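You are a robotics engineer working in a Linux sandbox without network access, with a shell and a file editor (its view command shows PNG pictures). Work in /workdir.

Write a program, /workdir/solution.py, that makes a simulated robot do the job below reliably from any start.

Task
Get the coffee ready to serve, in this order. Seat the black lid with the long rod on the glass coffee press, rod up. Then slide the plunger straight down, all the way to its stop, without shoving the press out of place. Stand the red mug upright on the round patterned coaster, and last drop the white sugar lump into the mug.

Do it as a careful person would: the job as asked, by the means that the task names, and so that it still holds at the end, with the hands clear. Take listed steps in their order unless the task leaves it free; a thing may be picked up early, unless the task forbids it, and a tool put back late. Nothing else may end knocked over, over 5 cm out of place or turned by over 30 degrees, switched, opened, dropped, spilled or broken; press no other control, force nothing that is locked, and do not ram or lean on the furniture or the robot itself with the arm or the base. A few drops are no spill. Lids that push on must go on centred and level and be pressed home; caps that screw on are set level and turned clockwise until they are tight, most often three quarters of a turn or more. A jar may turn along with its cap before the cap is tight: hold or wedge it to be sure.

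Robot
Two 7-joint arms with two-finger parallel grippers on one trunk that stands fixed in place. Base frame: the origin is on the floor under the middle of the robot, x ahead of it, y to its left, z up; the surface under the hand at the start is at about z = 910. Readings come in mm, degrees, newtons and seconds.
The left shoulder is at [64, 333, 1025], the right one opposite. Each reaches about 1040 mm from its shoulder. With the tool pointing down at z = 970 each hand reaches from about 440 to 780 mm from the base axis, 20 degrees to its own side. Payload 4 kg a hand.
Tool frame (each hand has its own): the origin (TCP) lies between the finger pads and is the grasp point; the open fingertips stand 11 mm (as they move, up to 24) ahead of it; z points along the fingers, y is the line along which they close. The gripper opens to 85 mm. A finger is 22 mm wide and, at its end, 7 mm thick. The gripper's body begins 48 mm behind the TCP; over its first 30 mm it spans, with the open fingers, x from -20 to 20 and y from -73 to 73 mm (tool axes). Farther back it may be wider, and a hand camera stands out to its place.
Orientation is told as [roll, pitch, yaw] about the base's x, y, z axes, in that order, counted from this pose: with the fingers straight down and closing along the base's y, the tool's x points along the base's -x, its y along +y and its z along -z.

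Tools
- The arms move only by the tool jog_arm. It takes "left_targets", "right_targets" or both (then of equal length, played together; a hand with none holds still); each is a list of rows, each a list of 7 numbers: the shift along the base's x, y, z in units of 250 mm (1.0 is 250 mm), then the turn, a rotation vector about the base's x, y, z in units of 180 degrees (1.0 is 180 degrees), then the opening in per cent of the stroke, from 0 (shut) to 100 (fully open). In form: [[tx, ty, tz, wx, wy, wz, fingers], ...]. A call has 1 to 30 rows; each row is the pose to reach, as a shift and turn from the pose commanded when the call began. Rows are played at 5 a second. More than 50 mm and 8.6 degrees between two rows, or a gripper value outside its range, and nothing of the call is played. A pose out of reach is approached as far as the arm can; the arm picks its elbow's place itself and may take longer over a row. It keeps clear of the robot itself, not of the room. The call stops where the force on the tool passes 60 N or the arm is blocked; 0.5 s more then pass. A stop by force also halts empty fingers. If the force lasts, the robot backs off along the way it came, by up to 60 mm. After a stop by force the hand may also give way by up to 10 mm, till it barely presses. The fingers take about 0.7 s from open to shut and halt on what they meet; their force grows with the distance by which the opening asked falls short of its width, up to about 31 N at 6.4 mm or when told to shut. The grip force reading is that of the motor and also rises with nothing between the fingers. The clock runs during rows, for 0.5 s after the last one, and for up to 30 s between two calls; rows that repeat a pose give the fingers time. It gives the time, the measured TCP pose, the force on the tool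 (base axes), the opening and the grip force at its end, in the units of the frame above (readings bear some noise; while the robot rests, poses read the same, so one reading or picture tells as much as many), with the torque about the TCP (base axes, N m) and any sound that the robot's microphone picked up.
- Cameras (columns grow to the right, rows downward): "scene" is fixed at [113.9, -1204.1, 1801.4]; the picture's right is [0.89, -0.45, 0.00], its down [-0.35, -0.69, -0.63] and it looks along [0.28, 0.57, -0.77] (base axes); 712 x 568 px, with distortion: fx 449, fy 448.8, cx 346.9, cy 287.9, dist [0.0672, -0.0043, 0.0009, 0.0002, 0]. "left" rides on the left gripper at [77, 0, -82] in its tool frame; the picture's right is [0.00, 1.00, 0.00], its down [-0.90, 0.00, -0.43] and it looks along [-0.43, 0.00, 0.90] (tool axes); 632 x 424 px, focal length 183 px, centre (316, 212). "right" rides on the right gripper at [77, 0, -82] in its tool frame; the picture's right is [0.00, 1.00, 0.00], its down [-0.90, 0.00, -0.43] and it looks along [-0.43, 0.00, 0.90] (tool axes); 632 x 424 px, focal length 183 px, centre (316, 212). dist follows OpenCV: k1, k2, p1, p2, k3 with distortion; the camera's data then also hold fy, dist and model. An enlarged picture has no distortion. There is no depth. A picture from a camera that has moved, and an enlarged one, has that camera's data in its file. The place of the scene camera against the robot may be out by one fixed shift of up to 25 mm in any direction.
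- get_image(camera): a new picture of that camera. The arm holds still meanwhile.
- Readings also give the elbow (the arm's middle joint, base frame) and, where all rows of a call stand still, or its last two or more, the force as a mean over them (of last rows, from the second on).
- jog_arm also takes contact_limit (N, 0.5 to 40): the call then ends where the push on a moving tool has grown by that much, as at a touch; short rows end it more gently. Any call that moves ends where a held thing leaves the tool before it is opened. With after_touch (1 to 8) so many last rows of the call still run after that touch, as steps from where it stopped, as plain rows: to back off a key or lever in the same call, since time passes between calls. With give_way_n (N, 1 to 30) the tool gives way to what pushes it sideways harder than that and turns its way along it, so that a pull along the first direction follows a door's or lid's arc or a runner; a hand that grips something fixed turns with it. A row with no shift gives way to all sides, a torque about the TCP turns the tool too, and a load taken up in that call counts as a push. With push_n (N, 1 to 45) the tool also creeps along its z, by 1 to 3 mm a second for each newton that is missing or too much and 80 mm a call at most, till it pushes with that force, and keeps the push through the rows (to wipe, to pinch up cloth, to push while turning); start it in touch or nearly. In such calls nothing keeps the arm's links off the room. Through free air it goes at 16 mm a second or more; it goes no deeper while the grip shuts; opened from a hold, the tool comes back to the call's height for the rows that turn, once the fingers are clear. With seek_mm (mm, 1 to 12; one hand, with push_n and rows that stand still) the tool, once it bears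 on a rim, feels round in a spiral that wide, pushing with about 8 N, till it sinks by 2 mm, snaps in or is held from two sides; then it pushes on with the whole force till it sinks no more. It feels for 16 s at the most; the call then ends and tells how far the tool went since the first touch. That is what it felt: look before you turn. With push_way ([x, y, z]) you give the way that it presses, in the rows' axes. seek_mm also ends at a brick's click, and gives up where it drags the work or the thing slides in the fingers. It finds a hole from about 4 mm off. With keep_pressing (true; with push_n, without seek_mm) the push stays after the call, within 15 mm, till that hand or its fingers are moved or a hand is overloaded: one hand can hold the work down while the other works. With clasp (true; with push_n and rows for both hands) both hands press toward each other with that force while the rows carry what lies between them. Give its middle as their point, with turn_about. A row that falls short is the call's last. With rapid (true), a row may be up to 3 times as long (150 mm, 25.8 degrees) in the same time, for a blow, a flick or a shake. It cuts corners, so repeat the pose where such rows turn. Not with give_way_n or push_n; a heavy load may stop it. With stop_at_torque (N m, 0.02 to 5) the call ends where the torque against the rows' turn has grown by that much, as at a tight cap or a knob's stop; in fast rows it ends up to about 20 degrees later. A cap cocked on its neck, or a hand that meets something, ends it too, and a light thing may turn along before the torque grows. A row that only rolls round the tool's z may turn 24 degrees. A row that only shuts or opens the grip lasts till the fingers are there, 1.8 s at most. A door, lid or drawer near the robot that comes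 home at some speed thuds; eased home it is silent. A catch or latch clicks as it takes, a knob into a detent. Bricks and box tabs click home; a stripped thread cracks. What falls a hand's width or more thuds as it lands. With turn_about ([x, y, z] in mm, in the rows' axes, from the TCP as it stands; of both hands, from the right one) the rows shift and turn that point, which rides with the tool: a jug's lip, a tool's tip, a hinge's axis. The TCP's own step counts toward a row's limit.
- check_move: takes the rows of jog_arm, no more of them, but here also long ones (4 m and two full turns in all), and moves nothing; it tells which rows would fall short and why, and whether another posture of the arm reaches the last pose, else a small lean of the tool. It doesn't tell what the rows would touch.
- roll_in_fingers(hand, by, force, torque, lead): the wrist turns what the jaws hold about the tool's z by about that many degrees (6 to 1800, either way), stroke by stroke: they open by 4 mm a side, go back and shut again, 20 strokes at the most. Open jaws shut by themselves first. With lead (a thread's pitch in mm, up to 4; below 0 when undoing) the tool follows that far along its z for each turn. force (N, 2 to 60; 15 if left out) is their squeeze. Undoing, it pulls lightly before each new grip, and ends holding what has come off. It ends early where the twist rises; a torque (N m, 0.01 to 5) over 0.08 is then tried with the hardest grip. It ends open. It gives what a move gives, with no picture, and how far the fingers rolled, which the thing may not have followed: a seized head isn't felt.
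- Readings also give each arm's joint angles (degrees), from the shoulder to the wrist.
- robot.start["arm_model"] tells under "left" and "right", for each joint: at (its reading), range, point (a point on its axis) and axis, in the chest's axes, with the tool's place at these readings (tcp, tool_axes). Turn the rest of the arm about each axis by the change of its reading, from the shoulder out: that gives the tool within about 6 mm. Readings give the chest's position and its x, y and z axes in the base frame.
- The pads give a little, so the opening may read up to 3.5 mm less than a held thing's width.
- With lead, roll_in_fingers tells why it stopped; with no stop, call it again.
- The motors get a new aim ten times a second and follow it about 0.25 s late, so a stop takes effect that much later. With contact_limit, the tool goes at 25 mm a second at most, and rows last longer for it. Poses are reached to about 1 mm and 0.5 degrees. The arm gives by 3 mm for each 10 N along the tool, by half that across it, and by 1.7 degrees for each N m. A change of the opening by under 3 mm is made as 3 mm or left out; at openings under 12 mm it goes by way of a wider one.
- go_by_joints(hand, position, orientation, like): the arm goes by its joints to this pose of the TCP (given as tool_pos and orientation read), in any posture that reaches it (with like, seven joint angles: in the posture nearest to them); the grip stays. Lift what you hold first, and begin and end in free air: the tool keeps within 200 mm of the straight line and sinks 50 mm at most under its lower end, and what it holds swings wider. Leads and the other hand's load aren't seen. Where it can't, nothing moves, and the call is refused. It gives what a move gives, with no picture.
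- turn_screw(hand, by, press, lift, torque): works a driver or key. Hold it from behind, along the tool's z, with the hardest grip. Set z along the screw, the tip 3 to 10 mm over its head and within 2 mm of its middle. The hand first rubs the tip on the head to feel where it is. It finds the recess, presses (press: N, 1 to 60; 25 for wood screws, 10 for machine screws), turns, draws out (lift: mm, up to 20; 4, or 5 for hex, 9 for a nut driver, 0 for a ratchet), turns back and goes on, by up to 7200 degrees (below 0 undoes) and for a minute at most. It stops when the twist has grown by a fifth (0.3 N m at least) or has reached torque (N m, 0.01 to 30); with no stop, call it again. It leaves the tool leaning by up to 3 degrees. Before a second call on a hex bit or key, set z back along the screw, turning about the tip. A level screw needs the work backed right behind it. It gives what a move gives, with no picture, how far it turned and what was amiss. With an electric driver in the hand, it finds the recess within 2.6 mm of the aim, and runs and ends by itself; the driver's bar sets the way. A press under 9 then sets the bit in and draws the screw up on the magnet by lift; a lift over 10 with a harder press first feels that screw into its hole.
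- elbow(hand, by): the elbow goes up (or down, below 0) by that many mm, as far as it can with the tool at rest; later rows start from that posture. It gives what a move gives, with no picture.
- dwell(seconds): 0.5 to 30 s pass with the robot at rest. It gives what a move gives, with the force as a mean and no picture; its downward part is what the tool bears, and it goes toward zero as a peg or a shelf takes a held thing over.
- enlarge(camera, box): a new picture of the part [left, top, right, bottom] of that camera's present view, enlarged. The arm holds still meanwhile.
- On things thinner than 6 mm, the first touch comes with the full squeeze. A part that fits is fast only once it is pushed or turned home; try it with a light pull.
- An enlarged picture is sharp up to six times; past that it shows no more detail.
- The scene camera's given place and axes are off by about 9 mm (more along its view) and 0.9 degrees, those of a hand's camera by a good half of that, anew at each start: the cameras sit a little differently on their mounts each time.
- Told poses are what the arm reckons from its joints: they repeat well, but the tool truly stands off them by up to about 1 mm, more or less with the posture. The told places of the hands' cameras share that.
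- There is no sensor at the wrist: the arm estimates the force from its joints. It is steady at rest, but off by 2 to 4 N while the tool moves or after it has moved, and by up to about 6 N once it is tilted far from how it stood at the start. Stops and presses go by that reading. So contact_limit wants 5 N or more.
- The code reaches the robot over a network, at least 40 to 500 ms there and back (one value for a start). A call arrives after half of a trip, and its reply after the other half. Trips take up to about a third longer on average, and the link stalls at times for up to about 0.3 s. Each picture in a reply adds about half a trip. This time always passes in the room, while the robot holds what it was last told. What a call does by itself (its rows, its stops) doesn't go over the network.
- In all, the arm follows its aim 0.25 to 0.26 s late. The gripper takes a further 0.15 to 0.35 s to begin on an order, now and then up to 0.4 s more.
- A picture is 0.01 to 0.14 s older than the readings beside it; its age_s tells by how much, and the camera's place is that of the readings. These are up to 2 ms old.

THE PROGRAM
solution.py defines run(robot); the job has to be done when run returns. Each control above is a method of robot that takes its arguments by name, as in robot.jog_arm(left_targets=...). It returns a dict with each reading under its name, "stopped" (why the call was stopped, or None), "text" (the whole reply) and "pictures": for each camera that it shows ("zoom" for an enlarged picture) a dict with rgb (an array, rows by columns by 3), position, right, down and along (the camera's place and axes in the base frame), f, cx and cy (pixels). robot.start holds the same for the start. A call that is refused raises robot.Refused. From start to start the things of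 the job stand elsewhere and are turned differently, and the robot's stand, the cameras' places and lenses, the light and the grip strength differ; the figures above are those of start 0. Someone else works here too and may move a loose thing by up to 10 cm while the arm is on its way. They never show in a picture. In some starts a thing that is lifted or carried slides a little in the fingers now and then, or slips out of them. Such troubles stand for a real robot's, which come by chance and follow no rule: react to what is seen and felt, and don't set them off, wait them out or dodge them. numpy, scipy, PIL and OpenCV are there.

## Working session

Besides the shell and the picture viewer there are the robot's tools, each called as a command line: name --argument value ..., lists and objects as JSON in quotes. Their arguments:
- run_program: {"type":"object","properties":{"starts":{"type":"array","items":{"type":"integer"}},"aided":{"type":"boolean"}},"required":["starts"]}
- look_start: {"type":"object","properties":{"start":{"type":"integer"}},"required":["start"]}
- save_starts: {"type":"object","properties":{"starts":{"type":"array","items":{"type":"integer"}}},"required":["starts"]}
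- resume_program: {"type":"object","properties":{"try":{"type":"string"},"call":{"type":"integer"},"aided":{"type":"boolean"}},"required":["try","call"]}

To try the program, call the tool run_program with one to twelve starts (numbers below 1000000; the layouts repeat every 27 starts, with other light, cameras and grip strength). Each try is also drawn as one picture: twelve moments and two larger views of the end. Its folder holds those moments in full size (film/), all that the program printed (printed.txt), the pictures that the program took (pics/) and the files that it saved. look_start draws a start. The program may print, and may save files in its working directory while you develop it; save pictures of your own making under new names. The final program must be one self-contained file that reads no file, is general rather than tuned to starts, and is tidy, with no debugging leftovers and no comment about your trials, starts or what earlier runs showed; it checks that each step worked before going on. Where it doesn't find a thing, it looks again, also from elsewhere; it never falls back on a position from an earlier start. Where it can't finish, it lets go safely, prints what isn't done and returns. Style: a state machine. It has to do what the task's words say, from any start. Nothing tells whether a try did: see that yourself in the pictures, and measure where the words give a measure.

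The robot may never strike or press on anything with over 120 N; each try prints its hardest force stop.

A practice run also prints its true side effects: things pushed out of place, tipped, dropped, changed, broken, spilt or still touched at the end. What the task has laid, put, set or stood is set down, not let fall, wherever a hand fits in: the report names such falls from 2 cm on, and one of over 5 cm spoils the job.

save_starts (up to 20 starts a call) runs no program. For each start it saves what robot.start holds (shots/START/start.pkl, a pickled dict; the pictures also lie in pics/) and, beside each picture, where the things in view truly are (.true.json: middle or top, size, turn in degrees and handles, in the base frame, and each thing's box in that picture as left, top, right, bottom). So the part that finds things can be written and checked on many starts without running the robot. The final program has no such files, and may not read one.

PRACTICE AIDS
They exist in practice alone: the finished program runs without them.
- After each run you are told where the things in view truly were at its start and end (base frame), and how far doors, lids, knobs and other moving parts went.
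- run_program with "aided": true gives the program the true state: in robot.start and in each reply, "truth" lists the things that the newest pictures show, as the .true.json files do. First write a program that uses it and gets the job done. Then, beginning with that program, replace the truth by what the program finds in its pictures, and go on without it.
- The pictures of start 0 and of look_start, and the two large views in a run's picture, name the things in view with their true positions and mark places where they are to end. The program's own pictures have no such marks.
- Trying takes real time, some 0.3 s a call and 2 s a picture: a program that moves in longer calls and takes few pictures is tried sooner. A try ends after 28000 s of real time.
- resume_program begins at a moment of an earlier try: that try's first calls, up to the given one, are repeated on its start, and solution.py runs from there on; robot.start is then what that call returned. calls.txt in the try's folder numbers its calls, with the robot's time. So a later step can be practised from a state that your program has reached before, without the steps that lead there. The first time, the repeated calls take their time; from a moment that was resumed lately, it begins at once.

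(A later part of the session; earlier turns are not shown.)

run_program --starts '[1,2,4,10,11,15,19,25]' --aided true

```text
start 1: the program ran to its end; ended at 38 s after 27 calls; force stops 0; side effects: none; picture: runs/006_start1/film.png
truly, at the start (base frame, mm): cafetiere lid middle [457.0, 365.0, 930.0], turned 50.0 degrees; cafetiere middle [321.0, 527.0, 992.0], turned 150.0 degrees; cafetiere plunger middle [457.0, 365.0, 1002.0], slid to 0.5 (shut 0.0, open 130.0); mug middle [888.0, 451.0, 955.0], turned 146.0 degrees; coaster middle [873.0, 319.0, 913.0], turned 91.0 degrees; sugar lump middle [669.0, 424.0, 916.0], turned 114.0 degrees; pepper mill head middle [292.0, 638.0, 1144.0], turned to 0.0 degrees (shut 0.0, open 360.0); pepper mill middle [292.0, 638.0, 1012.0], turned 0.0 degrees; radio tuning knob middle [313.0, 736.0, 1206.0], turned to 0.0 degrees (shut 0.0, open 180.0); radio volume knob middle [251.0, 736.0, 1206.0], turned to 0.0 degrees (shut 0.0, open 140.0); spice jar middle [243.0, 600.0, 952.0], turned 0.0 degrees; spice jar middle [412.0, 630.0, 975.0], turned 0.0 degrees; oil bottle middle [477.0, 600.0, 1005.0], turned 0.0 degrees; radio middle [282.0, 780.0, 1235.0], turned 0.0 degrees; recipe tin lid middle [307.0, 785.0, 1098.0], turned 0.0 degrees; vinegar bottle middle [552.0, 600.0, 1042.0], turned 0.0 degrees
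truly, at the end (base frame, mm): cafetiere lid middle [457.0, 365.0, 930.0], turned 50.0 degrees; cafetiere middle [321.0, 527.0, 992.0], turned 150.0 degrees; cafetiere plunger middle [457.0, 365.0, 1002.0], slid to 0.5 (shut 0.0, open 130.0); mug middle [888.0, 451.0, 955.0], turned 146.0 degrees; coaster middle [873.0, 319.0, 913.0], turned 91.0 degrees; sugar lump middle [669.0, 424.0, 916.0], turned 114.0 degrees; cooking spoon middle [817.0, 676.0, 1053.0], turned -178.0 degrees; vinegar bottle middle [552.0, 600.0, 1042.0], turned 0.0 degrees; cooking spoon middle [815.0, 701.0, 1049.0], turned 177.0 degrees; pan drawer middle [762.0, 494.0, 777.0], slid to 0.0 (shut 0.0, open 400.0); utensil crock middle [842.0, 700.0, 995.0], turned 0.0 degrees; cooking spoon middle [869.0, 715.0, 1051.0], turned 0.0 degrees; oil bottle middle [477.0, 600.0, 1005.0], turned 0.0 degrees
truly, parts that move: cafetiere plunger slides from 0 (shut) to 130 (open) mm: 0.5 at the start, 0.5 to 0.5 on the way, 0.5 at the end; pepper mill head turns from 0 (shut) to 360 (open) degrees: 0 at the start, 0 to 0 on the way, 0 at the end; radio tuning knob turns from 0 (shut) to 180 (open) degrees: 0 at the start, 0 to 0 on the way, 0 at the end; radio volume knob turns from 0 (shut) to 140 (open) degrees: 0 at the start, 0 to 0 on the way, 0 at the end; pan drawer slides from 0 (shut) to 400 (open) mm: 0 at the start, 0 to 0 on the way, 0 at the end
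2, -0.07] w 85.3 0.0 q [-16.2, 15.9, -19.2, 55.4, 5.5, 109.6, -155.6] el [166.8, 367.1, 1430.1] None []
gbj t 14.4 [463.1, 356.9, 1225.5] [0.1, 25.2, -176.4] F [-1.5, -1.1, 2.4] M [-0.03, 0.07, -0.01] w 85.3 0.0 q [-4.6, -4.9, -0.2, 83.6, -0.5, 76.1, 0.8] el [24.1, 332.2, 1444.0] None []
move t 15.2 [463.2, 356.9, 1225.3] [0.1, 25.2, -176.4] F [-1.7, -1.1, 2.2] M [-0.03, 0.03, -0.02] w 85.3 0.0 q [-4.6, -4.9, -0.2, 83.6, -0.5, 76.1, 0.8] el [24.1, 332.2, 1444.0] None []
move t 17.6 [310.8, 464.8, 1199.5] [0.1, 29.8, -121.8] F [1.1, -0.9, 2.1] M [0.01, 0.28, 0.03] w 85.3 0.1 q [-18.8, -19.9, -9.2, 100.7, 19.0, 78.9, -48.9] el [-77.9, 289.0, 1420.0] None []
move t 20.1 [367.2, 356.7, 1200.4] [-0.3, 30.1, -175.3] F [0.2, -2.3, 2.3] M [0.21, 0.15, 0.15] w 85.3 0.0 q [4.1, -22.2, 4.6, 102.4, 4.4, 69.7, -4.6] el [-97.0, 346.9, 1414.8] None []
move t 23.1 [708.7, 415.9, 1200.1] [-0.1, 44.9, -173.1] F [-0.7, -2.5, 5.0] M [0.06, 0.54, 0.12] w 85.3 0.1 q [0.1, 16.7, 11.6, 75.1, -7.4, 43.8, 6.0] el [181.9, 335.1, 1427.9] None []
move t 24.6 [814.5, 428.5, 1129.9] [-0.1, 44.9, -172.6] F [1.1, -3.8, 3.8] M [0.05, 0.61, 0.22] w 85.3 0.1 q [-2.1, 33.0, 10.7, 62.5, -10.2, 40.3, 6.3] el [289.9, 344.0, 1376.9] None []
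move t 26.6 [710.1, 415.5, 1199.9] [-0.1, 45.0, -172.6] F [-0.6, -2.5, 3.8] M [0.03, 0.48, -0.03] w 85.3 0.1 q [0.6, 16.8, 11.8, 74.9, -6.7, 43.7, 4.8] el [183.0, 334.0, 1427.2] None []
move t 27.7 [579.4, 411.0, 1200.2] [0.1, 30.3, -171.5] F [0.1, -2.8, 0.9] M [0.17, 0.09, 0.07] w 85.3 0.0 q [1.0, 7.4, 12.3, 78.1, -3.1, 64.4, 2.9] el [116.2, 334.9, 1441.9] None []
move t 28.9 [580.1, 409.8, 1128.8] [0.1, 29.8, -171.5] F [1.1, -1.2, 2.6] M [0.07, 0.44, 0.01] w 85.3 0.1 q [0.9, 8.2, 11.8, 89.9, -3.3, 52.3, 3.1] el [120.8, 335.1, 1440.9] None []
move t 30.0 [580.2, 410.1, 1200.1] [0.0, 29.7, -171.5] F [0.0, -2.6, 0.1] M [0.22, 0.04, 0.14] w 85.3 0.1 q [0.8, 7.9, 12.0, 77.2, -3.0, 65.4, 2.6] el [118.9, 335.2, 1441.1] None []
move t 32.2 [713.0, 322.9, 1201.1] [0.0, 45.1, 178.9] F [-0.6, -1.0, 3.4] M [-0.06, 0.45, 0.01] w 85.3 0.0 q [7.3, 16.4, 10.1, 75.3, -6.6, 43.6, 5.3] el [179.9, 320.2, 1427.9] None []
move t 34.3 [783.3, 318.8, 1130.2] [0.0, 45.1, 178.8] F [-0.4, -2.1, 4.1] M [0.11, 0.45, 0.1] w 85.3 0.0 q [5.9, 27.3, 8.9, 71.9, -8.7, 36.1, 6.3] el [254.2, 314.9, 1397.9] None []
move t 37.3 [783.4, 319.3, 1129.9] [-0.1, 45.1, 179.2] F [-1.3, -2.7, 3.6] M [0.14, 0.28, 0.17] w 0.0 33.4 q [6.2, 27.4, 9.3, 71.9, -8.4, 36.1, 5.8] el [254.0, 313.9, 1398.1] None []

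start 2: the program ran to its end; ended at 40 s after 24 calls; force stops 0; side effects: none; picture: runs/006_start2/film.png
truly, at the start (base frame, mm): cafetiere lid middle [373.0, -305.0, 930.0], turned 170.0 degrees; cafetiere middle [527.0, -271.0, 992.0], turned 60.0 degrees; cafetiere plunger middle [373.0, -305.0, 1002.0], slid to 0.5 (shut 0.0, open 130.0); mug middle [558.0, -694.0, 955.0], turned 168.0 degrees; coaster middle [519.0, -911.0, 913.0], turned 59.0 degrees; sugar lump middle [404.0, -719.0, 916.0], turned 62.0 degrees; pepper mill head middle [638.0, -242.0, 1144.0], turned to 0.0 degrees (shut 0.0, open 360.0); radio volume knob middle [736.0, -201.0, 1206.0], turned to 0.0 degrees (shut 0.0, open 140.0); spice jar middle [600.0, -193.0, 952.0], turned -90.0 degrees; vinegar bottle middle [600.0, -502.0, 1042.0], turned -90.0 degrees; pepper mill middle [638.0, -242.0, 1012.0], turned -90.0 degrees; oil bottle middle [600.0, -427.0, 1005.0], turned -90.0 degrees; radio tuning knob middle [736.0, -263.0, 1206.0], turned to 0.0 degrees (shut 0.0, open 180.0); radio middle [780.0, -232.0, 1235.0], turned -90.0 degrees; spice jar middle [630.0, -362.0, 975.0], turned -90.0 degrees; recipe tin lid middle [785.0, -257.0, 1098.0], turned -90.0 degrees
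truly, at the end (base frame, mm): cafetiere lid middle [373.0, -305.0, 930.0], turned 170.0 degrees; cafetiere middle [527.0, -271.0, 992.0], turned 60.0 degrees; cafetiere plunger middle [373.0, -305.0, 1002.0], slid to 0.5 (shut 0.0, open 130.0); mug middle [558.0, -694.0, 955.0], turned 168.0 degrees; coaster middle [519.0, -911.0, 913.0], turned 59.0 degrees; sugar lump middle [404.0, -719.0, 916.0], turned 62.0 degrees; cooking spoon middle [676.0, -767.0, 1053.0], turned 92.0 degrees; cooking spoon middle [715.0, -819.0, 1051.0], turned -90.0 degrees; cooking spoon middle [701.0, -765.0, 1049.0], turned 87.0 degrees; utensil crock middle [700.0, -792.0, 995.0], turned -90.0 degrees; vinegar bottle middle [600.0, -502.0, 1042.0], turned -90.0 degrees
truly, parts that move: cafetiere plunger slides from 0 (shut) to 130 (open) mm: 0.5 at the start, 0.5 to 0.5 on the way, 0.5 at the end; pepper mill head turns from 0 (shut) to 360 (open) degrees: 0 at the start, 0 to 0 on the way, 0 at the end; radio volume knob turns from 0 (shut) to 140 (open) degrees: 0 at the start, 0 to 0 on the way, 0 at the end; radio tuning knob turns from 0 (shut) to 180 (open) degrees: 0 at the start, 0 to 0 on the way, 0 at the end
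move t 2.8 [300.4, 200.0, 1219.6] [-0.1, -0.1, -0.1] F [-0.2, 0.4, 1.6] M [-0.08, -0.04, 0.09] w 85.2 0.0 q [28.3, -4.1, 0.1, 78.5, 0.0, 105.4, 151.9] el [36.1, 349.2, 1443.9] None []
move t 4.6 [389.2, -566.4, 1224.4] [0.2, 0.1, -10.9] F [-1.9, -0.8, -1.0] M [0.07, -0.21, 0.09] w 85.2 0.0 q [-40.0, 15.2, -6.3, 55.8, 1.6, 109.2, -156.4] el [141.1, -404.9, 1431.2] None []
gbj t 13.6 [388.4, -565.9, 1224.9] [0.0, 25.2, 144.4] F [0.3, -0.7, -0.1] M [0.02, 0.14, 0.05] w 85.2 0.1 q [-34.6, -4.9, 1.2, 83.7, 0.0, 76.0, 0.2] el [27.0, -314.0, 1443.9] None []
move t 14.8 [388.5, -565.9, 1225.0] [0.0, 25.2, 144.3] F [0.4, -0.8, -0.2] M [0.02, 0.15, 0.05] w 85.2 0.0 q [-34.6, -4.9, 1.2, 83.7, 0.0, 76.0, 0.2] el [27.0, -314.0, 1443.9] None []
move t 18.6 [463.2, -322.2, 1200.1] [0.2, 29.8, -149.9] F [-0.2, -1.6, -0.1] M [0.13, -0.09, 0.24] w 85.2 0.0 q [-17.5, -4.8, -2.6, 90.3, -21.6, 73.4, 47.3] el [25.1, -323.9, 1443.8] None []
move t 21.7 [283.4, -313.7, 1199.4] [-0.1, 30.1, -174.7] F [0.0, -0.6, -1.6] M [0.04, 0.03, 0.16] w 85.2 0.1 q [-27.0, -34.2, -6.0, 106.4, -16.6, 80.4, 25.3] el [-154.0, -227.0, 1373.1] None []
move t 25.4 [504.0, -645.6, 1200.2] [-0.1, 29.8, 144.6] F [0.9, -0.5, -1.1] M [0.01, 0.31, -0.09] w 85.2 0.1 q [-35.3, 10.6, 0.5, 73.8, -0.3, 65.7, 0.4] el [119.9, -378.8, 1438.0] None []
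move t 27.8 [344.1, -651.5, 1200.1] [-0.1, 30.1, 131.3] F [1.0, 0.7, 1.1] M [0.01, 0.28, 0.01] w 85.2 0.1 q [-40.9, -5.6, 6.8, 91.2, 1.1, 64.3, -1.0] el [25.9, -307.1, 1444.0] None []
move t 29.3 [344.8, -650.9, 1130.2] [0.0, 30.1, 131.4] F [0.9, -0.4, 0.0] M [0.13, 0.28, 0.12] w 85.2 0.0 q [-40.8, -5.3, 7.0, 103.7, 1.2, 51.5, -1.2] el [27.1, -309.1, 1443.9] None []
move t 31.9 [344.8, -651.1, 1199.9] [-0.1, 30.1, 131.4] F [0.1, 0.4, -1.1] M [-0.06, 0.05, -0.07] w 85.2 0.1 q [-40.1, -5.7, 7.4, 91.2, 1.3, 64.2, -1.2] el [25.1, -308.1, 1443.9] None []
move t 34.2 [463.4, -840.5, 1200.0] [0.0, 44.9, 128.4] F [1.0, 0.7, 0.0] M [-0.07, 0.35, -0.19] w 85.2 0.0 q [-47.0, 16.2, 7.0, 75.6, -4.0, 43.5, 3.0] el [137.2, -420.0, 1428.9] None []
move t 39.1 [463.2, -840.4, 1200.0] [0.0, 44.9, 128.4] F [0.9, 0.7, 0.0] M [-0.06, 0.34, -0.18] w 0.0 24.1 q [-47.0, 16.2, 7.0, 75.6, -4.0, 43.5, 3.0] el [136.0, -420.0, 1429.2] None []

start 4: the program ran to its end; ended at 39 s after 25 calls; force stops 0; side effects: none; picture: runs/006_start4/film.png
truly, at the start (base frame, mm): cafetiere lid middle [478.0, 376.0, 930.0], turned 90.0 degrees; cafetiere middle [321.0, 477.0, 992.0], turned 150.0 degrees; cafetiere plunger middle [478.0, 376.0, 1002.0], slid to 0.5 (shut 0.0, open 130.0); mug middle [730.0, 408.0, 955.0], turned 65.0 degrees; coaster middle [1014.0, 434.0, 913.0], turned 60.0 degrees; sugar lump middle [554.0, 484.0, 916.0], turned 147.0 degrees; pepper mill head middle [292.0, 588.0, 1144.0], turned to 0.0 degrees (shut 0.0, open 360.0); radio tuning knob middle [313.0, 686.0, 1206.0], turned to 0.0 degrees (shut 0.0, open 180.0); pepper mill middle [292.0, 588.0, 1012.0], turned 0.0 degrees; radio volume knob middle [251.0, 686.0, 1206.0], turned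 to 0.0 degrees (shut 0.0, open 140.0); spice jar middle [412.0, 580.0, 975.0], turned 0.0 degrees; spice jar middle [243.0, 550.0, 952.0], turned 0.0 degrees; radio middle [282.0, 730.0, 1235.0], turned 0.0 degrees; oil bottle middle [477.0, 550.0, 1005.0], turned 0.0 degrees; recipe tin lid middle [307.0, 735.0, 1098.0], turned 0.0 degrees; vinegar bottle middle [552.0, 550.0, 1042.0], turned 0.0 degrees
truly, at the end (base frame, mm): cafetiere lid middle [478.0, 376.0, 930.0], turned 90.0 degrees; cafetiere middle [321.0, 477.0, 992.0], turned 150.0 degrees; cafetiere plunger middle [478.0, 376.0, 1002.0], slid to 0.5 (shut 0.0, open 130.0); mug middle [730.0, 408.0, 955.0], turned 65.0 degrees; coaster middle [1014.0, 434.0, 913.0], turned 60.0 degrees; sugar lump middle [554.0, 484.0, 916.0], turned 147.0 degrees; cooking spoon middle [869.0, 665.0, 1051.0], turned 0.0 degrees; cooking spoon middle [817.0, 626.0, 1053.0], turned -178.0 degrees; cooking spoon middle [815.0, 651.0, 1049.0], turned 177.0 degrees; utensil crock middle [842.0, 650.0, 995.0], turned 0.0 degrees; pan drawer middle [762.0, 444.0, 777.0], slid to 0.0 (shut 0.0, open 400.0); vinegar bottle middle [552.0, 550.0, 1042.0], turned 0.0 degrees
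truly, parts that move: cafetiere plunger slides from 0 (shut) to 130 (open) mm: 0.5 at the start, 0.5 to 0.5 on the way, 0.5 at the end; pepper mill head turns from 0 (shut) to 360 (open) degrees: 0 at the start, 0 to 0 on the way, 0 at the end; radio tuning knob turns from 0 (shut) to 180 (open) degrees: 0 at the start, 0 to 0 on the way, 0 at the end; radio volume knob turns from 0 (shut) to 140 (open) degrees: 0 at the start, 0 to 0 on the way, 0 at the end; pan drawer slides from 0 (shut) to 400 (open) mm: 0 at the start, 0 to 0 on the way, 0 at the end
move t 2.7 [301.1, -199.5, 1220.2] [0.2, -0.2, -0.1] F [-0.7, -2.0, 1.0] M [0.31, -0.08, -0.02] w 85.1 0.1 q [28.6, -4.1, 0.5, 78.4, 0.0, 105.4, 151.8] el [36.0, -348.8, 1444.0] None []
move t 4.9 [461.2, 373.0, 1225.5] [-0.2, -0.1, -16.6] F [0.5, -0.4, 0.7] M [0.07, 0.12, -0.06] w 85.1 0.0 q [-15.1, 15.3, -13.4, 55.9, 3.5, 109.2, -160.1] el [164.1, 363.8, 1430.9] None []
gbj t 14.7 [462.2, 372.7, 1225.4] [0.2, 25.0, -174.2] F [-1.6, -0.2, -0.2] M [-0.21, -0.19, 0.09] w 85.1 0.0 q [-6.2, -4.7, 0.4, 83.4, -0.5, 76.3, 0.9] el [25.1, 332.1, 1444.1] None []
move t 15.6 [462.2, 372.7, 1225.3] [0.2, 25.0, -174.2] F [-1.6, -0.2, -0.2] M [-0.21, -0.19, 0.1] w 85.1 0.2 q [-6.2, -4.7, 0.4, 83.4, -0.5, 76.3, 0.9] el [25.1, 332.1, 1444.1] None []
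move t 18.3 [303.4, 418.6, 1199.8] [-0.3, 30.0, -129.7] F [-0.8, -0.5, -0.1] M [0.08, 0.03, -0.25] w 85.1 0.0 q [-17.5, -23.5, -13.8, 102.2, 16.3, 80.0, -46.4] el [-103.1, 284.0, 1410.0] None []
move t 21.2 [389.5, 366.3, 1199.8] [0.1, 30.1, -174.1] F [-2.5, -0.5, 1.2] M [-0.11, -0.12, -0.26] w 85.1 0.0 q [2.4, -19.0, 5.5, 100.8, 3.2, 68.0, -2.9] el [-76.2, 341.0, 1422.9] None []
move t 23.8 [631.9, 382.5, 1200.3] [0.1, 29.7, -175.0] F [-1.2, 0.1, 1.0] M [-0.1, -0.14, -0.29] w 85.1 0.0 q [0.9, 14.8, 9.5, 68.4, -4.2, 67.3, 3.3] el [168.9, 334.0, 1430.9] None []
move t 26.6 [468.5, 457.4, 1200.0] [0.1, 30.1, -163.0] F [-1.0, 0.3, 0.2] M [0.14, -0.07, -0.35] w 85.1 0.2 q [-2.7, -6.1, 13.1, 91.5, 1.9, 64.3, -1.2] el [16.2, 334.1, 1443.0] None []
move t 28.7 [467.6, 458.0, 1129.8] [-0.1, 30.1, -162.8] F [-0.7, -0.2, 1.6] M [-0.08, 0.27, -0.1] w 85.1 0.0 q [-3.1, -5.8, 12.9, 104.1, 2.4, 51.5, -1.9] el [19.1, 332.7, 1444.0] None []
move t 30.4 [466.8, 457.8, 1200.2] [-0.1, 30.1, -162.8] F [-0.9, 0.7, 0.6] M [-0.16, -0.05, -0.23] w 85.1 0.1 q [-2.9, -6.3, 12.7, 91.6, 2.4, 64.5, -1.8] el [15.1, 332.9, 1442.9] None []
move t 32.8 [710.8, 401.7, 1199.2] [-0.3, 60.0, -173.8] F [-3.4, 1.0, -0.2] M [-0.35, -0.24, -0.29] w 85.1 0.1 q [-1.1, 11.3, 6.6, 94.1, -6.0, 14.7, 5.3] el [142.8, 336.8, 1436.9] None []
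move t 34.9 [924.9, 424.5, 1130.3] [0.1, 59.8, -173.9] F [-1.6, 0.1, 0.7] M [-0.12, 0.24, -0.04] w 85.1 0.0 q [-4.5, 43.7, 4.7, 54.2, -8.7, 22.5, 6.1] el [350.0, 358.1, 1329.0] None []
move t 38.7 [924.7, 424.5, 1130.5] [0.2, 60.0, -174.2] F [-2.6, -0.3, 1.2] M [-0.17, 0.11, -0.06] w 0.0 22.5 q [-5.0, 43.6, 3.9, 54.6, -8.8, 22.0, 6.8] el [348.9, 361.0, 1328.9] None []

start 10: the program ran to its end; ended at 32 s after 22 calls; force stops 0; side effects: none; picture: runs/006_start10/film.png
truly, at the start (base frame, mm): cafetiere lid middle [332.0, -368.0, 930.0], turned 100.0 degrees; cafetiere middle [527.0, -271.0, 992.0], turned 60.0 degrees; cafetiere plunger middle [332.0, -368.0, 1002.0], slid to 0.5 (shut 0.0, open 130.0); mug middle [347.0, -562.0, 955.0], turned -3.0 degrees; coaster middle [523.0, -932.0, 913.0], turned 44.0 degrees; sugar lump middle [357.0, -711.0, 916.0], turned -82.0 degrees; pepper mill head middle [638.0, -242.0, 1144.0], turned to 0.0 degrees (shut 0.0, open 360.0); vinegar bottle middle [600.0, -502.0, 1042.0], turned -90.0 degrees; spice jar middle [600.0, -193.0, 952.0], turned -90.0 degrees; oil bottle middle [600.0, -427.0, 1005.0], turned -90.0 degrees; pepper mill middle [638.0, -242.0, 1012.0], turned -90.0 degrees; radio volume knob middle [736.0, -201.0, 1206.0], turned to 0.0 degrees (shut 0.0, open 140.0); spice jar middle [630.0, -362.0, 975.0], turned -90.0 degrees; radio tuning knob middle [736.0, -263.0, 1206.0], turned to 0.0 degrees (shut 0.0, open 180.0); radio middle [780.0, -232.0, 1235.0], turned -90.0 degrees; sauce bottle middle [700.0, -487.0, 1020.0], turned -90.0 degrees
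truly, at the end (base frame, mm): cafetiere lid middle [332.0, -368.0, 930.0], turned 100.0 degrees; cafetiere middle [527.0, -271.0, 992.0], turned 60.0 degrees; cafetiere plunger middle [332.0, -368.0, 1002.0], slid to 0.5 (shut 0.0, open 130.0); mug middle [347.0, -562.0, 955.0], turned -3.0 degrees; coaster middle [523.0, -932.0, 913.0], turned 44.0 degrees; sugar lump middle [357.0, -711.0, 916.0], turned -82.0 degrees; cooking spoon middle [676.0, -767.0, 1053.0], turned 92.0 degrees; cooking spoon middle [715.0, -819.0, 1051.0], turned -90.0 degrees; cooking spoon middle [701.0, -765.0, 1049.0], turned 87.0 degrees; utensil crock middle [700.0, -792.0, 995.0], turned -90.0 degrees; vinegar bottle middle [600.0, -502.0, 1042.0], turned -90.0 degrees
truly, parts that move: cafetiere plunger slides from 0 (shut) to 130 (open) mm: 0.5 at the start, 0.5 to 0.5 on the way, 0.5 at the end; pepper mill head turns from 0 (shut) to 360 (open) degrees: 0 at the start, 0 to 0 on the way, 0 at the end; radio volume knob turns from 0 (shut) to 140 (open) degrees: 0 at the start, 0 to 0 on the way, 0 at the end; radio tuning knob turns from 0 (shut) to 180 (open) degrees: 0 at the start, 0 to 0 on the way, 0 at the end
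move t 2.0 [299.8, 200.0, 1220.3] [-0.2, 0.0, 0.0] F [0.0, -1.1, 1.2] M [0.2, 0.03, 0.13] w 85.2 0.0 q [28.2, -4.1, 0.1, 78.4, -0.1, 105.7, 151.9] el [35.9, 349.1, 1444.0] None []
move t 3.6 [365.4, -596.4, 1224.2] [0.3, 0.2, -15.4] F [1.8, -1.3, -1.1] M [0.16, 0.25, 0.15] w 85.2 0.0 q [-46.0, 15.4, -7.3, 55.6, 1.8, 109.4, -155.8] el [132.8, -414.1, 1431.1] None []
gbj t 12.4 [365.4, -595.5, 1224.6] [-0.2, 25.1, 138.9] F [2.4, -0.2, 2.5] M [0.19, 0.38, -0.04] w 85.2 0.1 q [-39.3, -4.8, 1.9, 83.7, 0.0, 76.0, 0.2] el [29.1, -312.1, 1444.0] None []
move t 13.4 [365.4, -595.6, 1224.6] [-0.2, 25.1, 138.9] F [2.5, -0.3, 2.4] M [0.19, 0.38, -0.04] w 85.2 0.0 q [-39.3, -4.8, 1.9, 83.7, 0.0, 76.0, 0.1] el [29.1, -312.1, 1444.0] None []
move t 16.9 [463.2, -322.2, 1200.0] [0.0, 29.8, -149.7] F [1.1, -1.3, 0.4] M [0.33, 0.11, 0.06] w 85.2 0.0 q [-19.0, -4.5, -3.7, 90.1, -22.0, 73.8, 47.8] el [26.1, -324.2, 1444.0] None []
move t 19.7 [242.2, -356.1, 1199.9] [0.0, 30.2, 172.3] F [1.5, -1.8, 0.6] M [0.37, 0.31, 0.01] w 85.2 0.1 q [-34.5, -39.1, -2.0, 107.4, -13.6, 84.0, 23.1] el [-161.9, -184.0, 1351.1] None []
move t 22.0 [260.4, -503.3, 1200.6] [0.4, 30.0, 139.4] F [1.1, 0.2, 1.1] M [0.23, 0.18, 0.15] w 85.2 0.1 q [-51.2, -27.8, -3.7, 104.5, -5.0, 73.4, 6.9] el [-67.0, -180.0, 1397.1] None []
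move t 24.2 [301.8, -639.3, 1199.5] [-0.3, 30.0, 127.8] F [0.6, 0.0, 1.3] M [0.13, 0.05, 0.18] w 85.2 0.1 q [-54.5, -10.3, -1.5, 95.0, -1.0, 65.3, 1.0] el [11.9, -271.9, 1438.8] None []
move t 27.4 [467.9, -860.5, 1200.2] [-0.1, 44.6, 127.5] F [1.2, -1.3, 1.8] M [0.22, 0.06, 0.11] w 85.2 0.0 q [-54.6, 19.2, -2.9, 71.2, 1.5, 45.0, -0.9] el [136.0, -445.0, 1422.0] None []
move t 31.2 [468.2, -859.8, 1200.2] [0.3, 44.9, 127.4] F [0.3, -1.0, 2.2] M [0.29, 0.2, 0.2] w 0.0 33.5 q [-53.9, 18.9, -2.5, 71.7, 2.2, 44.5, -1.7] el [136.2, -443.2, 1423.0] None []

start 11: the program ran to its end; ended at 38 s after 24 calls; force stops 0; side effects: none; picture: runs/006_start11/film.png
truly, at the start (base frame, mm): cafetiere lid middle [403.0, -629.0, 930.0], turned -139.0 degrees; cafetiere middle [527.0, -271.0, 992.0], turned 60.0 degrees; cafetiere plunger middle [403.0, -629.0, 1002.0], slid to 0.5 (shut 0.0, open 130.0); mug middle [557.0, -681.0, 955.0], turned 170.0 degrees; coaster middle [528.0, -866.0, 913.0], turned -170.0 degrees; sugar lump middle [584.0, -573.0, 916.0], turned 141.0 degrees; vinegar bottle middle [600.0, -502.0, 1042.0], turned -90.0 degrees; oil bottle middle [600.0, -427.0, 1005.0], turned -90.0 degrees; pepper mill head middle [638.0, -242.0, 1144.0], turned to 0.0 degrees (shut 0.0, open 360.0); spice jar middle [630.0, -362.0, 975.0], turned -90.0 degrees; pepper mill middle [638.0, -242.0, 1012.0], turned -90.0 degrees; spice jar middle [600.0, -193.0, 952.0], turned -90.0 degrees; radio tuning knob middle [736.0, -263.0, 1206.0], turned to 0.0 degrees (shut 0.0, open 180.0); radio volume knob middle [736.0, -201.0, 1206.0], turned to 0.0 degrees (shut 0.0, open 140.0); sauce bottle middle [700.0, -487.0, 1020.0], turned -90.0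 degrees; oil bottle middle [770.0, -412.0, 1055.0], turned -90.0 degrees
truly, at the end (base frame, mm): cafetiere lid middle [403.0, -629.0, 930.0], turned -139.0 degrees; cafetiere middle [527.0, -271.0, 992.0], turned 60.0 degrees; cafetiere plunger middle [403.0, -629.0, 1002.0], slid to 0.5 (shut 0.0, open 130.0); mug middle [557.0, -681.0, 955.0], turned 170.0 degrees; coaster middle [528.0, -866.0, 913.0], turned -170.0 degrees; sugar lump middle [584.0, -573.0, 916.0], turned 141.0 degrees; cooking spoon middle [676.0, -767.0, 1053.0], turned 92.0 degrees; cooking spoon middle [701.0, -765.0, 1049.0], turned 87.0 degrees; cooking spoon middle [715.0, -819.0, 1051.0], turned -90.0 degrees; utensil crock middle [700.0, -792.0, 995.0], turned -90.0 degrees; vinegar bottle middle [600.0, -502.0, 1042.0], turned -90.0 degrees; ale flagon middle [778.0, -569.0, 1049.0], turned -102.0 degrees; pan drawer middle [494.0, -712.0, 777.0], slid to 0.0 (shut 0.0, open 400.0); sauce bottle middle [700.0, -487.0, 1020.0], turned -90.0 degrees; oil bottle middle [600.0, -427.0, 1005.0], turned -90.0 degrees
truly, parts that move: cafetiere plunger slides from 0 (shut) to 130 (open) mm: 0.5 at the start, 0.5 to 0.5 on the way, 0.5 at the end; pepper mill head turns from 0 (shut) to 360 (open) degrees: 0 at the start, 0 to 0 on the way, 0 at the end; radio tuning knob turns from 0 (shut) to 180 (open) degrees: 0 at the start, 0 to 0 on the way, 0 at the end; radio volume knob turns from 0 (shut) to 140 (open) degrees: 0 at the start, 0 to 0 on the way, 0 at the end; pan drawer slides from 0 (shut) to 400 (open) mm: 0 at the start, 0 to 0 on the way, 0 at the end
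move t 2.6 [300.0, 199.0, 1220.4] [-0.1, 0.0, 0.0] F [-0.3, 1.2, 0.3] M [-0.13, 0.02, -0.02] w 85.1 0.0 q [40.1, -4.4, 10.4, 78.5, 0.8, 105.7, 150.5] el [40.1, 353.9, 1444.0] None []
move t 5.2 [361.5, -599.2, 1225.4] [-0.1, 0.0, -28.0] F [0.1, -0.2, -2.1] M [0.11, 0.0, -0.12] w 85.1 0.0 q [-16.5, 16.1, 40.2, 57.1, -10.9, 110.1, -156.2] el [173.9, -370.9, 1428.0] None []
gbj t 14.8 [361.5, -600.1, 1225.3] [-0.2, 24.9, 137.9] F [-1.3, 0.3, 0.0] M [0.04, -0.3, -0.06] w 85.1 0.0 q [-34.5, -4.8, 6.8, 83.4, 0.7, 76.5, -0.7] el [29.0, -315.1, 1443.9] None []
move t 15.7 [361.7, -600.1, 1225.2] [-0.1, 24.9, 137.9] F [-1.2, 0.1, -0.2] M [0.04, -0.3, -0.03] w 85.1 0.0 q [-34.4, -4.8, 6.8, 83.4, 0.8, 76.5, -0.7] el [29.0, -315.1, 1443.9] None []
move t 19.2 [462.9, -323.0, 1199.8] [0.3, 30.1, -149.5] F [-1.0, 0.6, -0.1] M [0.01, -0.27, -0.18] w 85.1 0.0 q [-19.7, -4.9, -4.2, 90.6, -22.2, 73.3, 48.3] el [24.1, -323.0, 1444.0] None []
move t 23.2 [334.7, -569.7, 1200.2] [-0.1, 30.2, 138.8] F [-0.1, 0.3, -0.1] M [-0.04, -0.18, -0.02] w 85.1 0.0 q [-44.1, -14.2, -1.6, 97.8, -1.3, 66.2, 1.4] el [-18.0, -262.0, 1432.9] None []
move t 25.5 [502.6, -632.9, 1199.3] [-0.1, 29.9, 145.4] F [-1.7, -0.5, -1.3] M [0.06, -0.35, 0.15] w 85.1 0.1 q [-38.7, 9.6, -5.2, 75.3, 1.3, 65.2, -1.0] el [111.0, -377.8, 1440.0] None []
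move t 27.4 [502.0, -534.8, 1200.3] [0.2, 29.8, 155.6] F [-0.3, -0.5, 0.4] M [0.12, -0.11, 0.0] w 85.1 0.1 q [-33.7, 3.0, -9.2, 82.7, 0.6, 64.5, 0.1] el [74.9, -345.8, 1445.0] None []
move t 28.8 [501.5, -535.9, 1130.5] [-0.4, 30.3, 154.7] F [1.2, 0.3, 0.3] M [0.05, 0.08, -0.07] w 85.1 0.1 q [-33.7, 3.1, -8.7, 95.6, 0.2, 51.1, -0.1] el [75.1, -347.0, 1444.7] None []
move t 30.7 [501.8, -535.9, 1199.6] [-0.4, 30.2, 154.7] F [-0.2, -0.1, -0.6] M [-0.01, -0.25, 0.05] w 85.1 0.1 q [-33.1, 2.7, -8.2, 83.3, 0.2, 63.8, -0.2] el [72.9, -345.0, 1444.9] None []
move t 33.0 [469.7, -798.6, 1200.3] [0.1, 29.7, 131.2] F [0.6, -0.3, -0.2] M [0.09, -0.06, -0.02] w 85.1 0.0 q [-48.9, 22.3, 0.2, 57.7, -0.1, 70.3, 0.2] el [161.0, -454.1, 1414.0] None []
move t 37.0 [469.7, -798.3, 1200.2] [0.1, 29.7, 131.2] F [0.7, -0.6, -0.5] M [0.12, -0.06, -0.02] w 0.0 15.6 q [-48.8, 22.2, 0.2, 57.7, -0.1, 70.3, 0.2] el [160.8, -453.0, 1414.0] None []

start 15: the program ran to its end; ended at 40 s after 22 calls; force stops 0; side effects: none; picture: runs/006_start15/film.png
truly, at the start (base frame, mm): cafetiere lid middle [444.0, 313.0, 930.0], turned -46.0 degrees; cafetiere middle [321.0, 477.0, 992.0], turned 150.0 degrees; cafetiere plunger middle [444.0, 313.0, 1002.0], slid to 0.5 (shut 0.0, open 130.0); mug middle [741.0, 461.0, 955.0], turned -82.0 degrees; coaster middle [814.0, 298.0, 913.0], turned 3.0 degrees; sugar lump middle [516.0, 464.0, 916.0], turned 30.0 degrees; pepper mill head middle [292.0, 588.0, 1144.0], turned to 0.0 degrees (shut 0.0, open 360.0); pepper mill middle [292.0, 588.0, 1012.0], turned 0.0 degrees; radio tuning knob middle [313.0, 686.0, 1206.0], turned to 0.0 degrees (shut 0.0, open 180.0); radio volume knob middle [251.0, 686.0, 1206.0],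 turned to 0.0 degrees (shut 0.0, open 140.0); spice jar middle [243.0, 550.0, 952.0], turned 0.0 degrees; spice jar middle [412.0, 580.0, 975.0], turned 0.0 degrees; oil bottle middle [477.0, 550.0, 1005.0], turned 0.0 degrees; radio middle [282.0, 730.0, 1235.0], turned 0.0 degrees; vinegar bottle middle [552.0, 550.0, 1042.0], turned 0.0 degrees; recipe tin lid middle [307.0, 735.0, 1098.0], turned 0.0 degrees
truly, at the end (base frame, mm): cafetiere lid middle [444.0, 313.0, 930.0], turned -46.0 degrees; cafetiere middle [321.0, 477.0, 992.0], turned 150.0 degrees; cafetiere plunger middle [444.0, 313.0, 1002.0], slid to 0.5 (shut 0.0, open 130.0); mug middle [741.0, 461.0, 955.0], turned -82.0 degrees; coaster middle [814.0, 298.0, 913.0], turned 3.0 degrees; sugar lump middle [516.0, 464.0, 916.0], turned 30.0 degrees; cooking spoon middle [817.0, 627.0, 1053.0], turned -178.0 degrees; vinegar bottle middle [552.0, 550.0, 1042.0], turned 0.0 degrees; cooking spoon middle [814.0, 652.0, 1049.0], turned 177.0 degrees; oil bottle middle [477.0, 550.0, 1005.0], turned 0.0 degrees; cooking spoon middle [869.0, 666.0, 1051.0], turned 0.0 degrees; utensil crock middle [842.0, 650.0, 995.0], turned 0.0 degrees; sauce bottle middle [537.0, 650.0, 1020.0], turned 0.0 degrees; pan drawer middle [762.0, 444.0, 777.0], slid to 0.0 (shut 0.0, open 400.0)
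truly, parts that move: cafetiere plunger slides from 0 (shut) to 130 (open) mm: 0.5 at the start, 0.5 to 0.5 on the way, 0.5 at the end; pepper mill head turns from 0 (shut) to 360 (open) degrees: 0 at the start, 0 to 0 on the way, 0 at the end; radio tuning knob turns from 0 (shut) to 180 (open) degrees: 0 at the start, 0 to 0 on the way, 0 at the end; radio volume knob turns from 0 (shut) to 140 (open) degrees: 0 at the start, 0 to 0 on the way, 0 at the end; pan drawer slides from 0 (shut) to 400 (open) mm: 0 at the start, 0 to 0 on the way, 0 at the end
move t 2.7 [300.4, -200.0, 1219.5] [0.2, -0.1, -0.1] F [0.0, -0.3, -0.5] M [0.07, 0.02, 0.06] w 85.1 0.0 q [32.9, -4.3, 4.4, 78.6, 0.2, 105.4, 151.5] el [36.9, -351.0, 1444.1] None []
move t 4.8 [463.6, 353.6, 1224.6] [-0.2, 0.4, -1.0] F [-0.6, 2.1, 0.9] M [-0.45, -0.11, -0.1] w 85.1 0.2 q [-148.0, -27.1, -101.3, 54.4, -29.9, 117.0, -148.1] el [220.1, 215.0, 1396.9] None []
gbj t 13.5 [463.7, 353.7, 1224.7] [0.1, 25.0, -177.1] F [-0.9, 0.8, 1.0] M [-0.18, -0.06, 0.09] w 85.1 0.1 q [-3.8, -4.7, 0.1, 83.5, -0.5, 76.2, 1.0] el [25.1, 333.0, 1444.0] None []
move t 14.7 [463.7, 353.6, 1224.7] [0.1, 25.0, -177.1] F [-1.1, 0.8, 0.8] M [-0.18, -0.11, 0.11] w 85.1 0.1 q [-3.9, -4.7, 0.1, 83.6, -0.5, 76.2, 1.0] el [25.1, 333.0, 1444.0] None []
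move t 18.0 [303.1, 418.3, 1200.1] [0.0, 30.1, -129.5] F [0.2, 0.9, -0.4] M [-0.05, 0.14, -0.17] w 85.1 0.0 q [-16.0, -23.6, -12.9, 102.3, 16.7, 80.0, -47.1] el [-105.1, 287.9, 1409.8] None []
move t 22.2 [354.8, 317.3, 1200.6] [-0.2, 30.0, 177.0] F [0.9, 1.5, 1.3] M [-0.23, 0.24, 0.03] w 85.1 0.0 q [9.1, -23.7, 3.4, 103.0, 3.1, 70.8, -3.0] el [-106.0, 362.0, 1410.0] None []
move t 25.7 [650.3, 461.4, 1198.6] [-0.1, 29.8, -168.1] F [-0.5, 1.2, 2.0] M [-0.24, 0.01, -0.14] w 85.1 0.0 q [-0.9, 19.6, 19.4, 62.8, -9.7, 69.1, 6.6] el [203.1, 338.2, 1421.1] None []
move t 28.7 [429.2, 439.1, 1200.7] [0.3, 30.1, -163.6] F [0.0, 0.4, -0.3] M [-0.01, -0.09, 0.03] w 85.1 0.0 q [4.1, -12.4, 15.4, 96.1, 5.8, 65.8, -5.4] el [-28.0, 342.2, 1436.0] None []
move t 33.2 [724.4, 302.3, 1200.7] [-0.2, 44.8, 177.3] F [0.2, 1.1, 0.8] M [-0.09, 0.13, -0.01] w 85.1 0.1 q [9.5, 18.3, 10.9, 72.6, -6.8, 44.8, 5.0] el [192.1, 313.0, 1424.0] None []
move t 38.4 [724.6, 302.1, 1200.2] [-0.2, 44.8, 177.3] F [0.4, 1.1, 0.6] M [-0.12, 0.05, 0.0] w 0.0 21.2 q [9.5, 18.3, 10.9, 72.6, -6.8, 44.7, 4.9] el [192.9, 312.8, 1424.0] None []

start 19: the program ran to its end; ended at 32 s after 24 calls; force stops 0; side effects: none; picture: runs/006_start19/film.png
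truly, at the start (base frame, mm): cafetiere lid middle [536.0, 270.0, 930.0], turned -177.0 degrees; cafetiere middle [371.0, 477.0, 992.0], turned 150.0 degrees; cafetiere plunger middle [536.0, 270.0, 1002.0], slid to 0.5 (shut 0.0, open 130.0); mug middle [781.0, 345.0, 955.0], turned 177.0 degrees; coaster middle [754.0, 505.0, 913.0], turned -24.0 degrees; sugar lump middle [911.0, 282.0, 916.0], turned -81.0 degrees; pepper mill head middle [342.0, 588.0, 1144.0], turned to 0.0 degrees (shut 0.0, open 360.0); pepper mill middle [342.0, 588.0, 1012.0], turned 0.0 degrees; radio tuning knob middle [363.0, 686.0, 1206.0], turned to 0.0 degrees (shut 0.0, open 180.0); radio volume knob middle [301.0, 686.0, 1206.0], turned to 0.0 degrees (shut 0.0, open 140.0); spice jar middle [293.0, 550.0, 952.0], turned 0.0 degrees; spice jar middle [462.0, 580.0, 975.0], turned 0.0 degrees; oil bottle middle [527.0, 550.0, 1005.0], turned 0.0 degrees; radio middle [332.0, 730.0, 1235.0], turned 0.0 degrees; recipe tin lid middle [357.0, 735.0, 1098.0], turned 0.0 degrees; vinegar bottle middle [602.0, 550.0, 1042.0], turned 0.0 degrees
truly, at the end (base frame, mm): cafetiere lid middle [536.0, 270.0, 930.0], turned -177.0 degrees; cafetiere middle [371.0, 477.0, 992.0], turned 150.0 degrees; cafetiere plunger middle [536.0, 270.0, 1002.0], slid to 0.5 (shut 0.0, open 130.0); mug middle [781.0, 345.0, 955.0], turned 177.0 degrees; coaster middle [754.0, 505.0, 913.0], turned -24.0 degrees; sugar lump middle [911.0, 282.0, 916.0], turned -81.0 degrees; vinegar bottle middle [602.0, 550.0, 1042.0], turned 0.0 degrees; cooking spoon middle [867.0, 627.0, 1053.0], turned -178.0 degrees; cooking spoon middle [864.0, 652.0, 1049.0], turned 177.0 degrees; oil bottle middle [527.0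, 550.0, 1005.0], turned 0.0 degrees; sauce bottle middle [587.0, 650.0, 1020.0], turned 0.0 degrees; ale flagon middle [669.0, 729.0, 1049.0], turned -12.0 degrees; spice jar middle [462.0, 580.0, 975.0], turned 0.0 degrees; oil bottle middle [512.0, 720.0, 1055.0], turned 0.0 degrees; pepper mill head middle [342.0, 588.0, 1144.0], turned to 0.0 degrees (shut 0.0, open 360.0); cooking spoon middle [919.0, 666.0, 1051.0], turned 0.0 degrees
truly, parts that move: cafetiere plunger slides from 0 (shut) to 130 (open) mm: 0.5 at the start, 0.5 to 0.5 on the way, 0.5 at the end; pepper mill head turns from 0 (shut) to 360 (open) degrees: 0 at the start, 0 to 0 on the way, 0 at the end; radio tuning knob turns from 0 (shut) to 180 (open) degrees: 0 at the start, 0 to 0 on the way, 0 at the end; radio volume knob turns from 0 (shut) to 140 (open) degrees: 0 at the start, 0 to 0 on the way, 0 at the end; pan drawer slides from 0 (shut) to 400 (open) mm: 0 at the start, 0 to 0 on the way, 0 at the end
move t 2.0 [299.8, -200.7, 1220.3] [0.1, 0.0, 0.0] F [0.1, -1.6, 0.3] M [0.26, -0.03, 0.05] w 85.2 0.2 q [29.1, -4.2, 1.0, 78.5, 0.0, 105.6, 151.9] el [36.0, -350.0, 1444.0] None []
move t 3.2 [463.5, 357.9, 1225.4] [0.2, 0.2, -11.5] F [2.5, 0.1, -2.6] M [-0.02, 0.41, 0.09] w 85.2 0.0 q [1.3, 14.8, 8.3, 56.0, -2.0, 109.4, -162.5] el [169.0, 333.1, 1430.8] None []
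gbj t 12.2 [463.3, 358.4, 1225.3] [-0.2, 25.0, -176.5] F [-0.4, 1.2, 0.0] M [-0.38, -0.16, -0.07] w 85.2 0.1 q [-4.9, -4.7, -0.6, 83.4, -0.2, 76.3, 0.7] el [25.0, 331.9, 1444.0] None []
move t 12.9 [463.6, 358.4, 1225.0] [-0.2, 25.0, -176.4] F [-0.5, 1.2, 0.0] M [-0.38, -0.16, -0.08] w 85.2 0.0 q [-4.9, -4.7, -0.6, 83.4, -0.2, 76.3, 0.7] el [25.0, 331.9, 1444.0] None []
move t 15.2 [350.2, 420.5, 1199.9] [0.2, 29.8, -133.1] F [1.5, -0.3, -0.2] M [0.08, 0.16, 0.03] w 85.2 0.0 q [-14.3, -17.7, -12.0, 99.4, 17.2, 76.6, -45.5] el [-66.8, 302.8, 1424.8] None []
move t 17.8 [447.5, 281.6, 1200.2] [0.2, 30.1, 172.7] F [1.3, 1.0, -0.8] M [-0.16, 0.15, -0.13] w 85.2 0.2 q [4.2, -10.6, -1.6, 95.2, -1.4, 65.3, 1.8] el [-17.1, 341.0, 1438.2] None []
move t 20.0 [710.3, 343.5, 1200.0] [0.0, 45.0, -179.3] F [-1.7, 0.4, -2.4] M [-0.12, -0.49, -0.23] w 85.2 0.1 q [0.7, 16.1, 3.3, 75.7, -2.7, 43.3, 2.6] el [176.9, 333.9, 1429.1] None []
move t 21.8 [713.6, 294.7, 1199.9] [-0.4, 44.9, 176.4] F [0.2, 0.3, -0.5] M [-0.17, -0.02, -0.13] w 85.2 0.1 q [4.3, 16.8, 1.9, 74.8, -1.3, 43.5, 1.4] el [182.0, 326.0, 1428.0] None []
move t 23.9 [820.4, 286.2, 1130.5] [0.4, 45.3, 176.9] F [-0.8, 1.2, 0.0] M [-0.24, -0.01, -0.11] w 85.2 0.0 q [3.9, 32.9, 1.7, 62.5, -2.3, 39.3, 1.6] el [289.2, 320.0, 1378.0] None []
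move t 26.1 [713.7, 293.0, 1199.1] [0.4, 45.3, 176.9] F [-1.0, 1.3, 0.8] M [-0.22, -0.07, -0.27] w 85.2 0.1 q [3.9, 16.6, 1.5, 75.4, -1.6, 42.7, 1.3] el [181.1, 327.1, 1428.1] None []
move t 28.6 [666.5, 483.1, 1200.7] [-0.1, 45.0, -166.4] F [0.8, 1.0, -0.5] M [-0.2, 0.05, -0.06] w 85.2 0.1 q [-8.5, 12.6, 7.9, 80.5, -4.3, 42.1, 3.9] el [151.0, 348.9, 1435.2] None []
move t 31.3 [666.5, 483.1, 1200.7] [-0.1, 45.0, -166.4] F [0.8, 1.0, -0.6] M [-0.19, 0.04, -0.06] w 0.0 29.5 q [-8.5, 12.6, 7.9, 80.5, -4.4, 42.1, 3.9] el [151.0, 348.9, 1435.2] None []

start 25: the program ran to its end; ended at 39 s after 24 calls; force stops 0; side effects: none; picture: runs/006_start25/film.png
truly, at the start (base frame, mm): cafetiere lid middle [335.0, -264.0, 930.0], turned 72.0 degrees; cafetiere middle [527.0, -271.0, 992.0], turned 60.0 degrees; cafetiere plunger middle [335.0, -264.0, 1002.0], slid to 0.5 (shut 0.0, open 130.0); mug middle [559.0, -681.0, 955.0], turned 98.0 degrees; coaster middle [437.0, -945.0, 913.0], turned -19.0 degrees; sugar lump middle [301.0, -837.0, 916.0], turned 96.0 degrees; vinegar bottle middle [600.0, -502.0, 1042.0], turned -90.0 degrees; oil bottle middle [600.0, -427.0, 1005.0], turned -90.0 degrees; pepper mill head middle [638.0, -242.0, 1144.0], turned to 0.0 degrees (shut 0.0, open 360.0); spice jar middle [630.0, -362.0, 975.0], turned -90.0 degrees; spice jar middle [600.0, -193.0, 952.0], turned -90.0 degrees; pepper mill middle [638.0, -242.0, 1012.0], turned -90.0 degrees; radio volume knob middle [736.0, -201.0, 1206.0], turned to 0.0 degrees (shut 0.0, open 140.0); radio tuning knob middle [736.0, -263.0, 1206.0], turned to 0.0 degrees (shut 0.0, open 180.0); sauce bottle middle [700.0, -487.0, 1020.0], turned -90.0 degrees
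truly, at the end (base frame, mm): cafetiere lid middle [335.0, -264.0, 930.0], turned 72.0 degrees; cafetiere middle [527.0, -271.0, 992.0], turned 60.0 degrees; cafetiere plunger middle [335.0, -264.0, 1002.0], slid to 0.5 (shut 0.0, open 130.0); mug middle [559.0, -681.0, 955.0], turned 98.0 degrees; coaster middle [437.0, -945.0, 913.0], turned -19.0 degrees; sugar lump middle [301.0, -837.0, 916.0], turned 96.0 degrees; cooking spoon middle [676.0, -767.0, 1053.0], turned 92.0 degrees; cooking spoon middle [715.0, -819.0, 1051.0], turned -90.0 degrees; cooking spoon middle [701.0, -765.0, 1049.0], turned 87.0 degrees; utensil crock middle [700.0, -792.0, 995.0], turned -90.0 degrees
truly, parts that move: cafetiere plunger slides from 0 (shut) to 130 (open) mm: 0.5 at the start, 0.5 to 0.5 on the way, 0.5 at the end; pepper mill head turns from 0 (shut) to 360 (open) degrees: 0 at the start, 0 to 0 on the way, 0 at the end; radio volume knob turns from 0 (shut) to 140 (open) degrees: 0 at the start, 0 to 0 on the way, 0 at the end; radio tuning knob turns from 0 (shut) to 180 (open) degrees: 0 at the start, 0 to 0 on the way, 0 at the end; pan drawer slides from 0 (shut) to 400 (open) mm: 0 at the start, 0 to 0 on the way, 0 at the end
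move t 2.7 [300.8, 199.3, 1219.8] [0.0, 0.0, 0.0] F [1.0, -0.9, 1.8] M [0.14, 0.2, 0.07] w 85.3 0.0 q [34.4, -4.1, 5.4, 78.4, 0.4, 105.6, 151.2] el [38.9, 351.0, 1445.0] None []
move t 5.0 [377.4, -581.4, 1225.0] [0.0, 0.0, -23.9] F [0.1, -1.2, 0.2] M [0.34, -0.06, -0.01] w 85.3 0.0 q [-24.1, 14.9, 22.5, 56.8, -6.0, 109.3, -160.0] el [157.8, -379.9, 1430.9] None []
gbj t 14.8 [377.3, -582.6, 1224.4] [0.0, 24.8, 141.3] F [-1.2, -2.1, -0.2] M [0.41, -0.18, 0.14] w 85.3 0.0 q [-35.8, -4.5, 2.6, 83.3, 0.3, 76.4, -0.3] el [30.0, -314.9, 1444.0] None []
move t 15.8 [377.4, -582.6, 1224.4] [0.0, 24.8, 141.3] F [-1.3, -2.2, -0.3] M [0.43, -0.18, 0.15] w 85.3 0.2 q [-35.8, -4.6, 2.6, 83.3, 0.3, 76.4, -0.3] el [30.0, -314.9, 1444.0] None []
move t 19.1 [462.3, -322.2, 1199.9] [0.0, 30.2, -150.0] F [-1.7, -1.0, 1.0] M [0.15, -0.24, -0.06] w 85.3 0.1 q [-17.1, -5.0, -1.8, 90.7, -22.1, 73.2, 47.7] el [23.0, -324.0, 1443.9] None []
move t 21.8 [247.6, -286.1, 1200.0] [-0.1, 30.1, -165.6] F [-1.0, -0.9, 0.9] M [0.29, -0.13, 0.04] w 85.3 0.1 q [-25.3, -38.2, -3.6, 107.1, -19.7, 86.1, 33.4] el [-177.8, -224.1, 1355.0] None []
move t 25.4 [489.2, -646.8, 1200.7] [0.3, 30.0, 143.8] F [-1.9, -1.7, -0.7] M [0.29, -0.5, -0.01] w 85.3 0.1 q [-36.8, 9.0, -0.5, 75.8, 0.3, 65.1, 0.0] el [108.9, -374.0, 1440.2] None []
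move t 28.6 [263.7, -755.4, 1199.9] [0.0, 29.8, 115.3] F [-0.1, -1.7, -0.6] M [0.35, -0.02, -0.03] w 85.3 0.1 q [-50.6, 0.2, 14.1, 85.5, -0.1, 64.4, 0.0] el [57.9, -336.1, 1446.0] None []
move t 30.7 [261.8, -756.1, 1130.3] [0.0, 30.0, 115.3] F [0.7, -1.9, -0.3] M [0.39, 0.18, 0.04] w 85.3 0.1 q [-50.6, 0.4, 14.5, 98.3, -0.3, 51.3, 0.5] el [58.9, -336.9, 1446.1] None []
move t 32.6 [262.4, -756.1, 1199.6] [0.0, 30.0, 115.3] F [-1.0, -3.5, -1.6] M [0.44, -0.26, 0.04] w 85.3 0.0 q [-50.0, 0.0, 14.9, 85.9, -0.1, 64.0, 0.2] el [57.0, -335.0, 1446.0] None []
move t 34.4 [389.8, -867.9, 1200.0] [-0.5, 45.2, 120.8] F [0.5, -2.9, 0.3] M [0.47, 0.04, 0.03] w 85.3 0.0 q [-51.8, 13.3, 9.1, 79.7, -4.5, 42.0, 2.9] el [116.2, -409.9, 1434.0] None []
move t 38.2 [389.6, -867.8, 1200.3] [-0.5, 45.3, 120.8] F [0.5, -2.8, 0.3] M [0.47, 0.04, 0.04] w 0.0 28.7 q [-51.8, 13.2, 9.1, 79.8, -4.6, 41.9, 3.0] el [116.2, -409.9, 1434.0] None []
```

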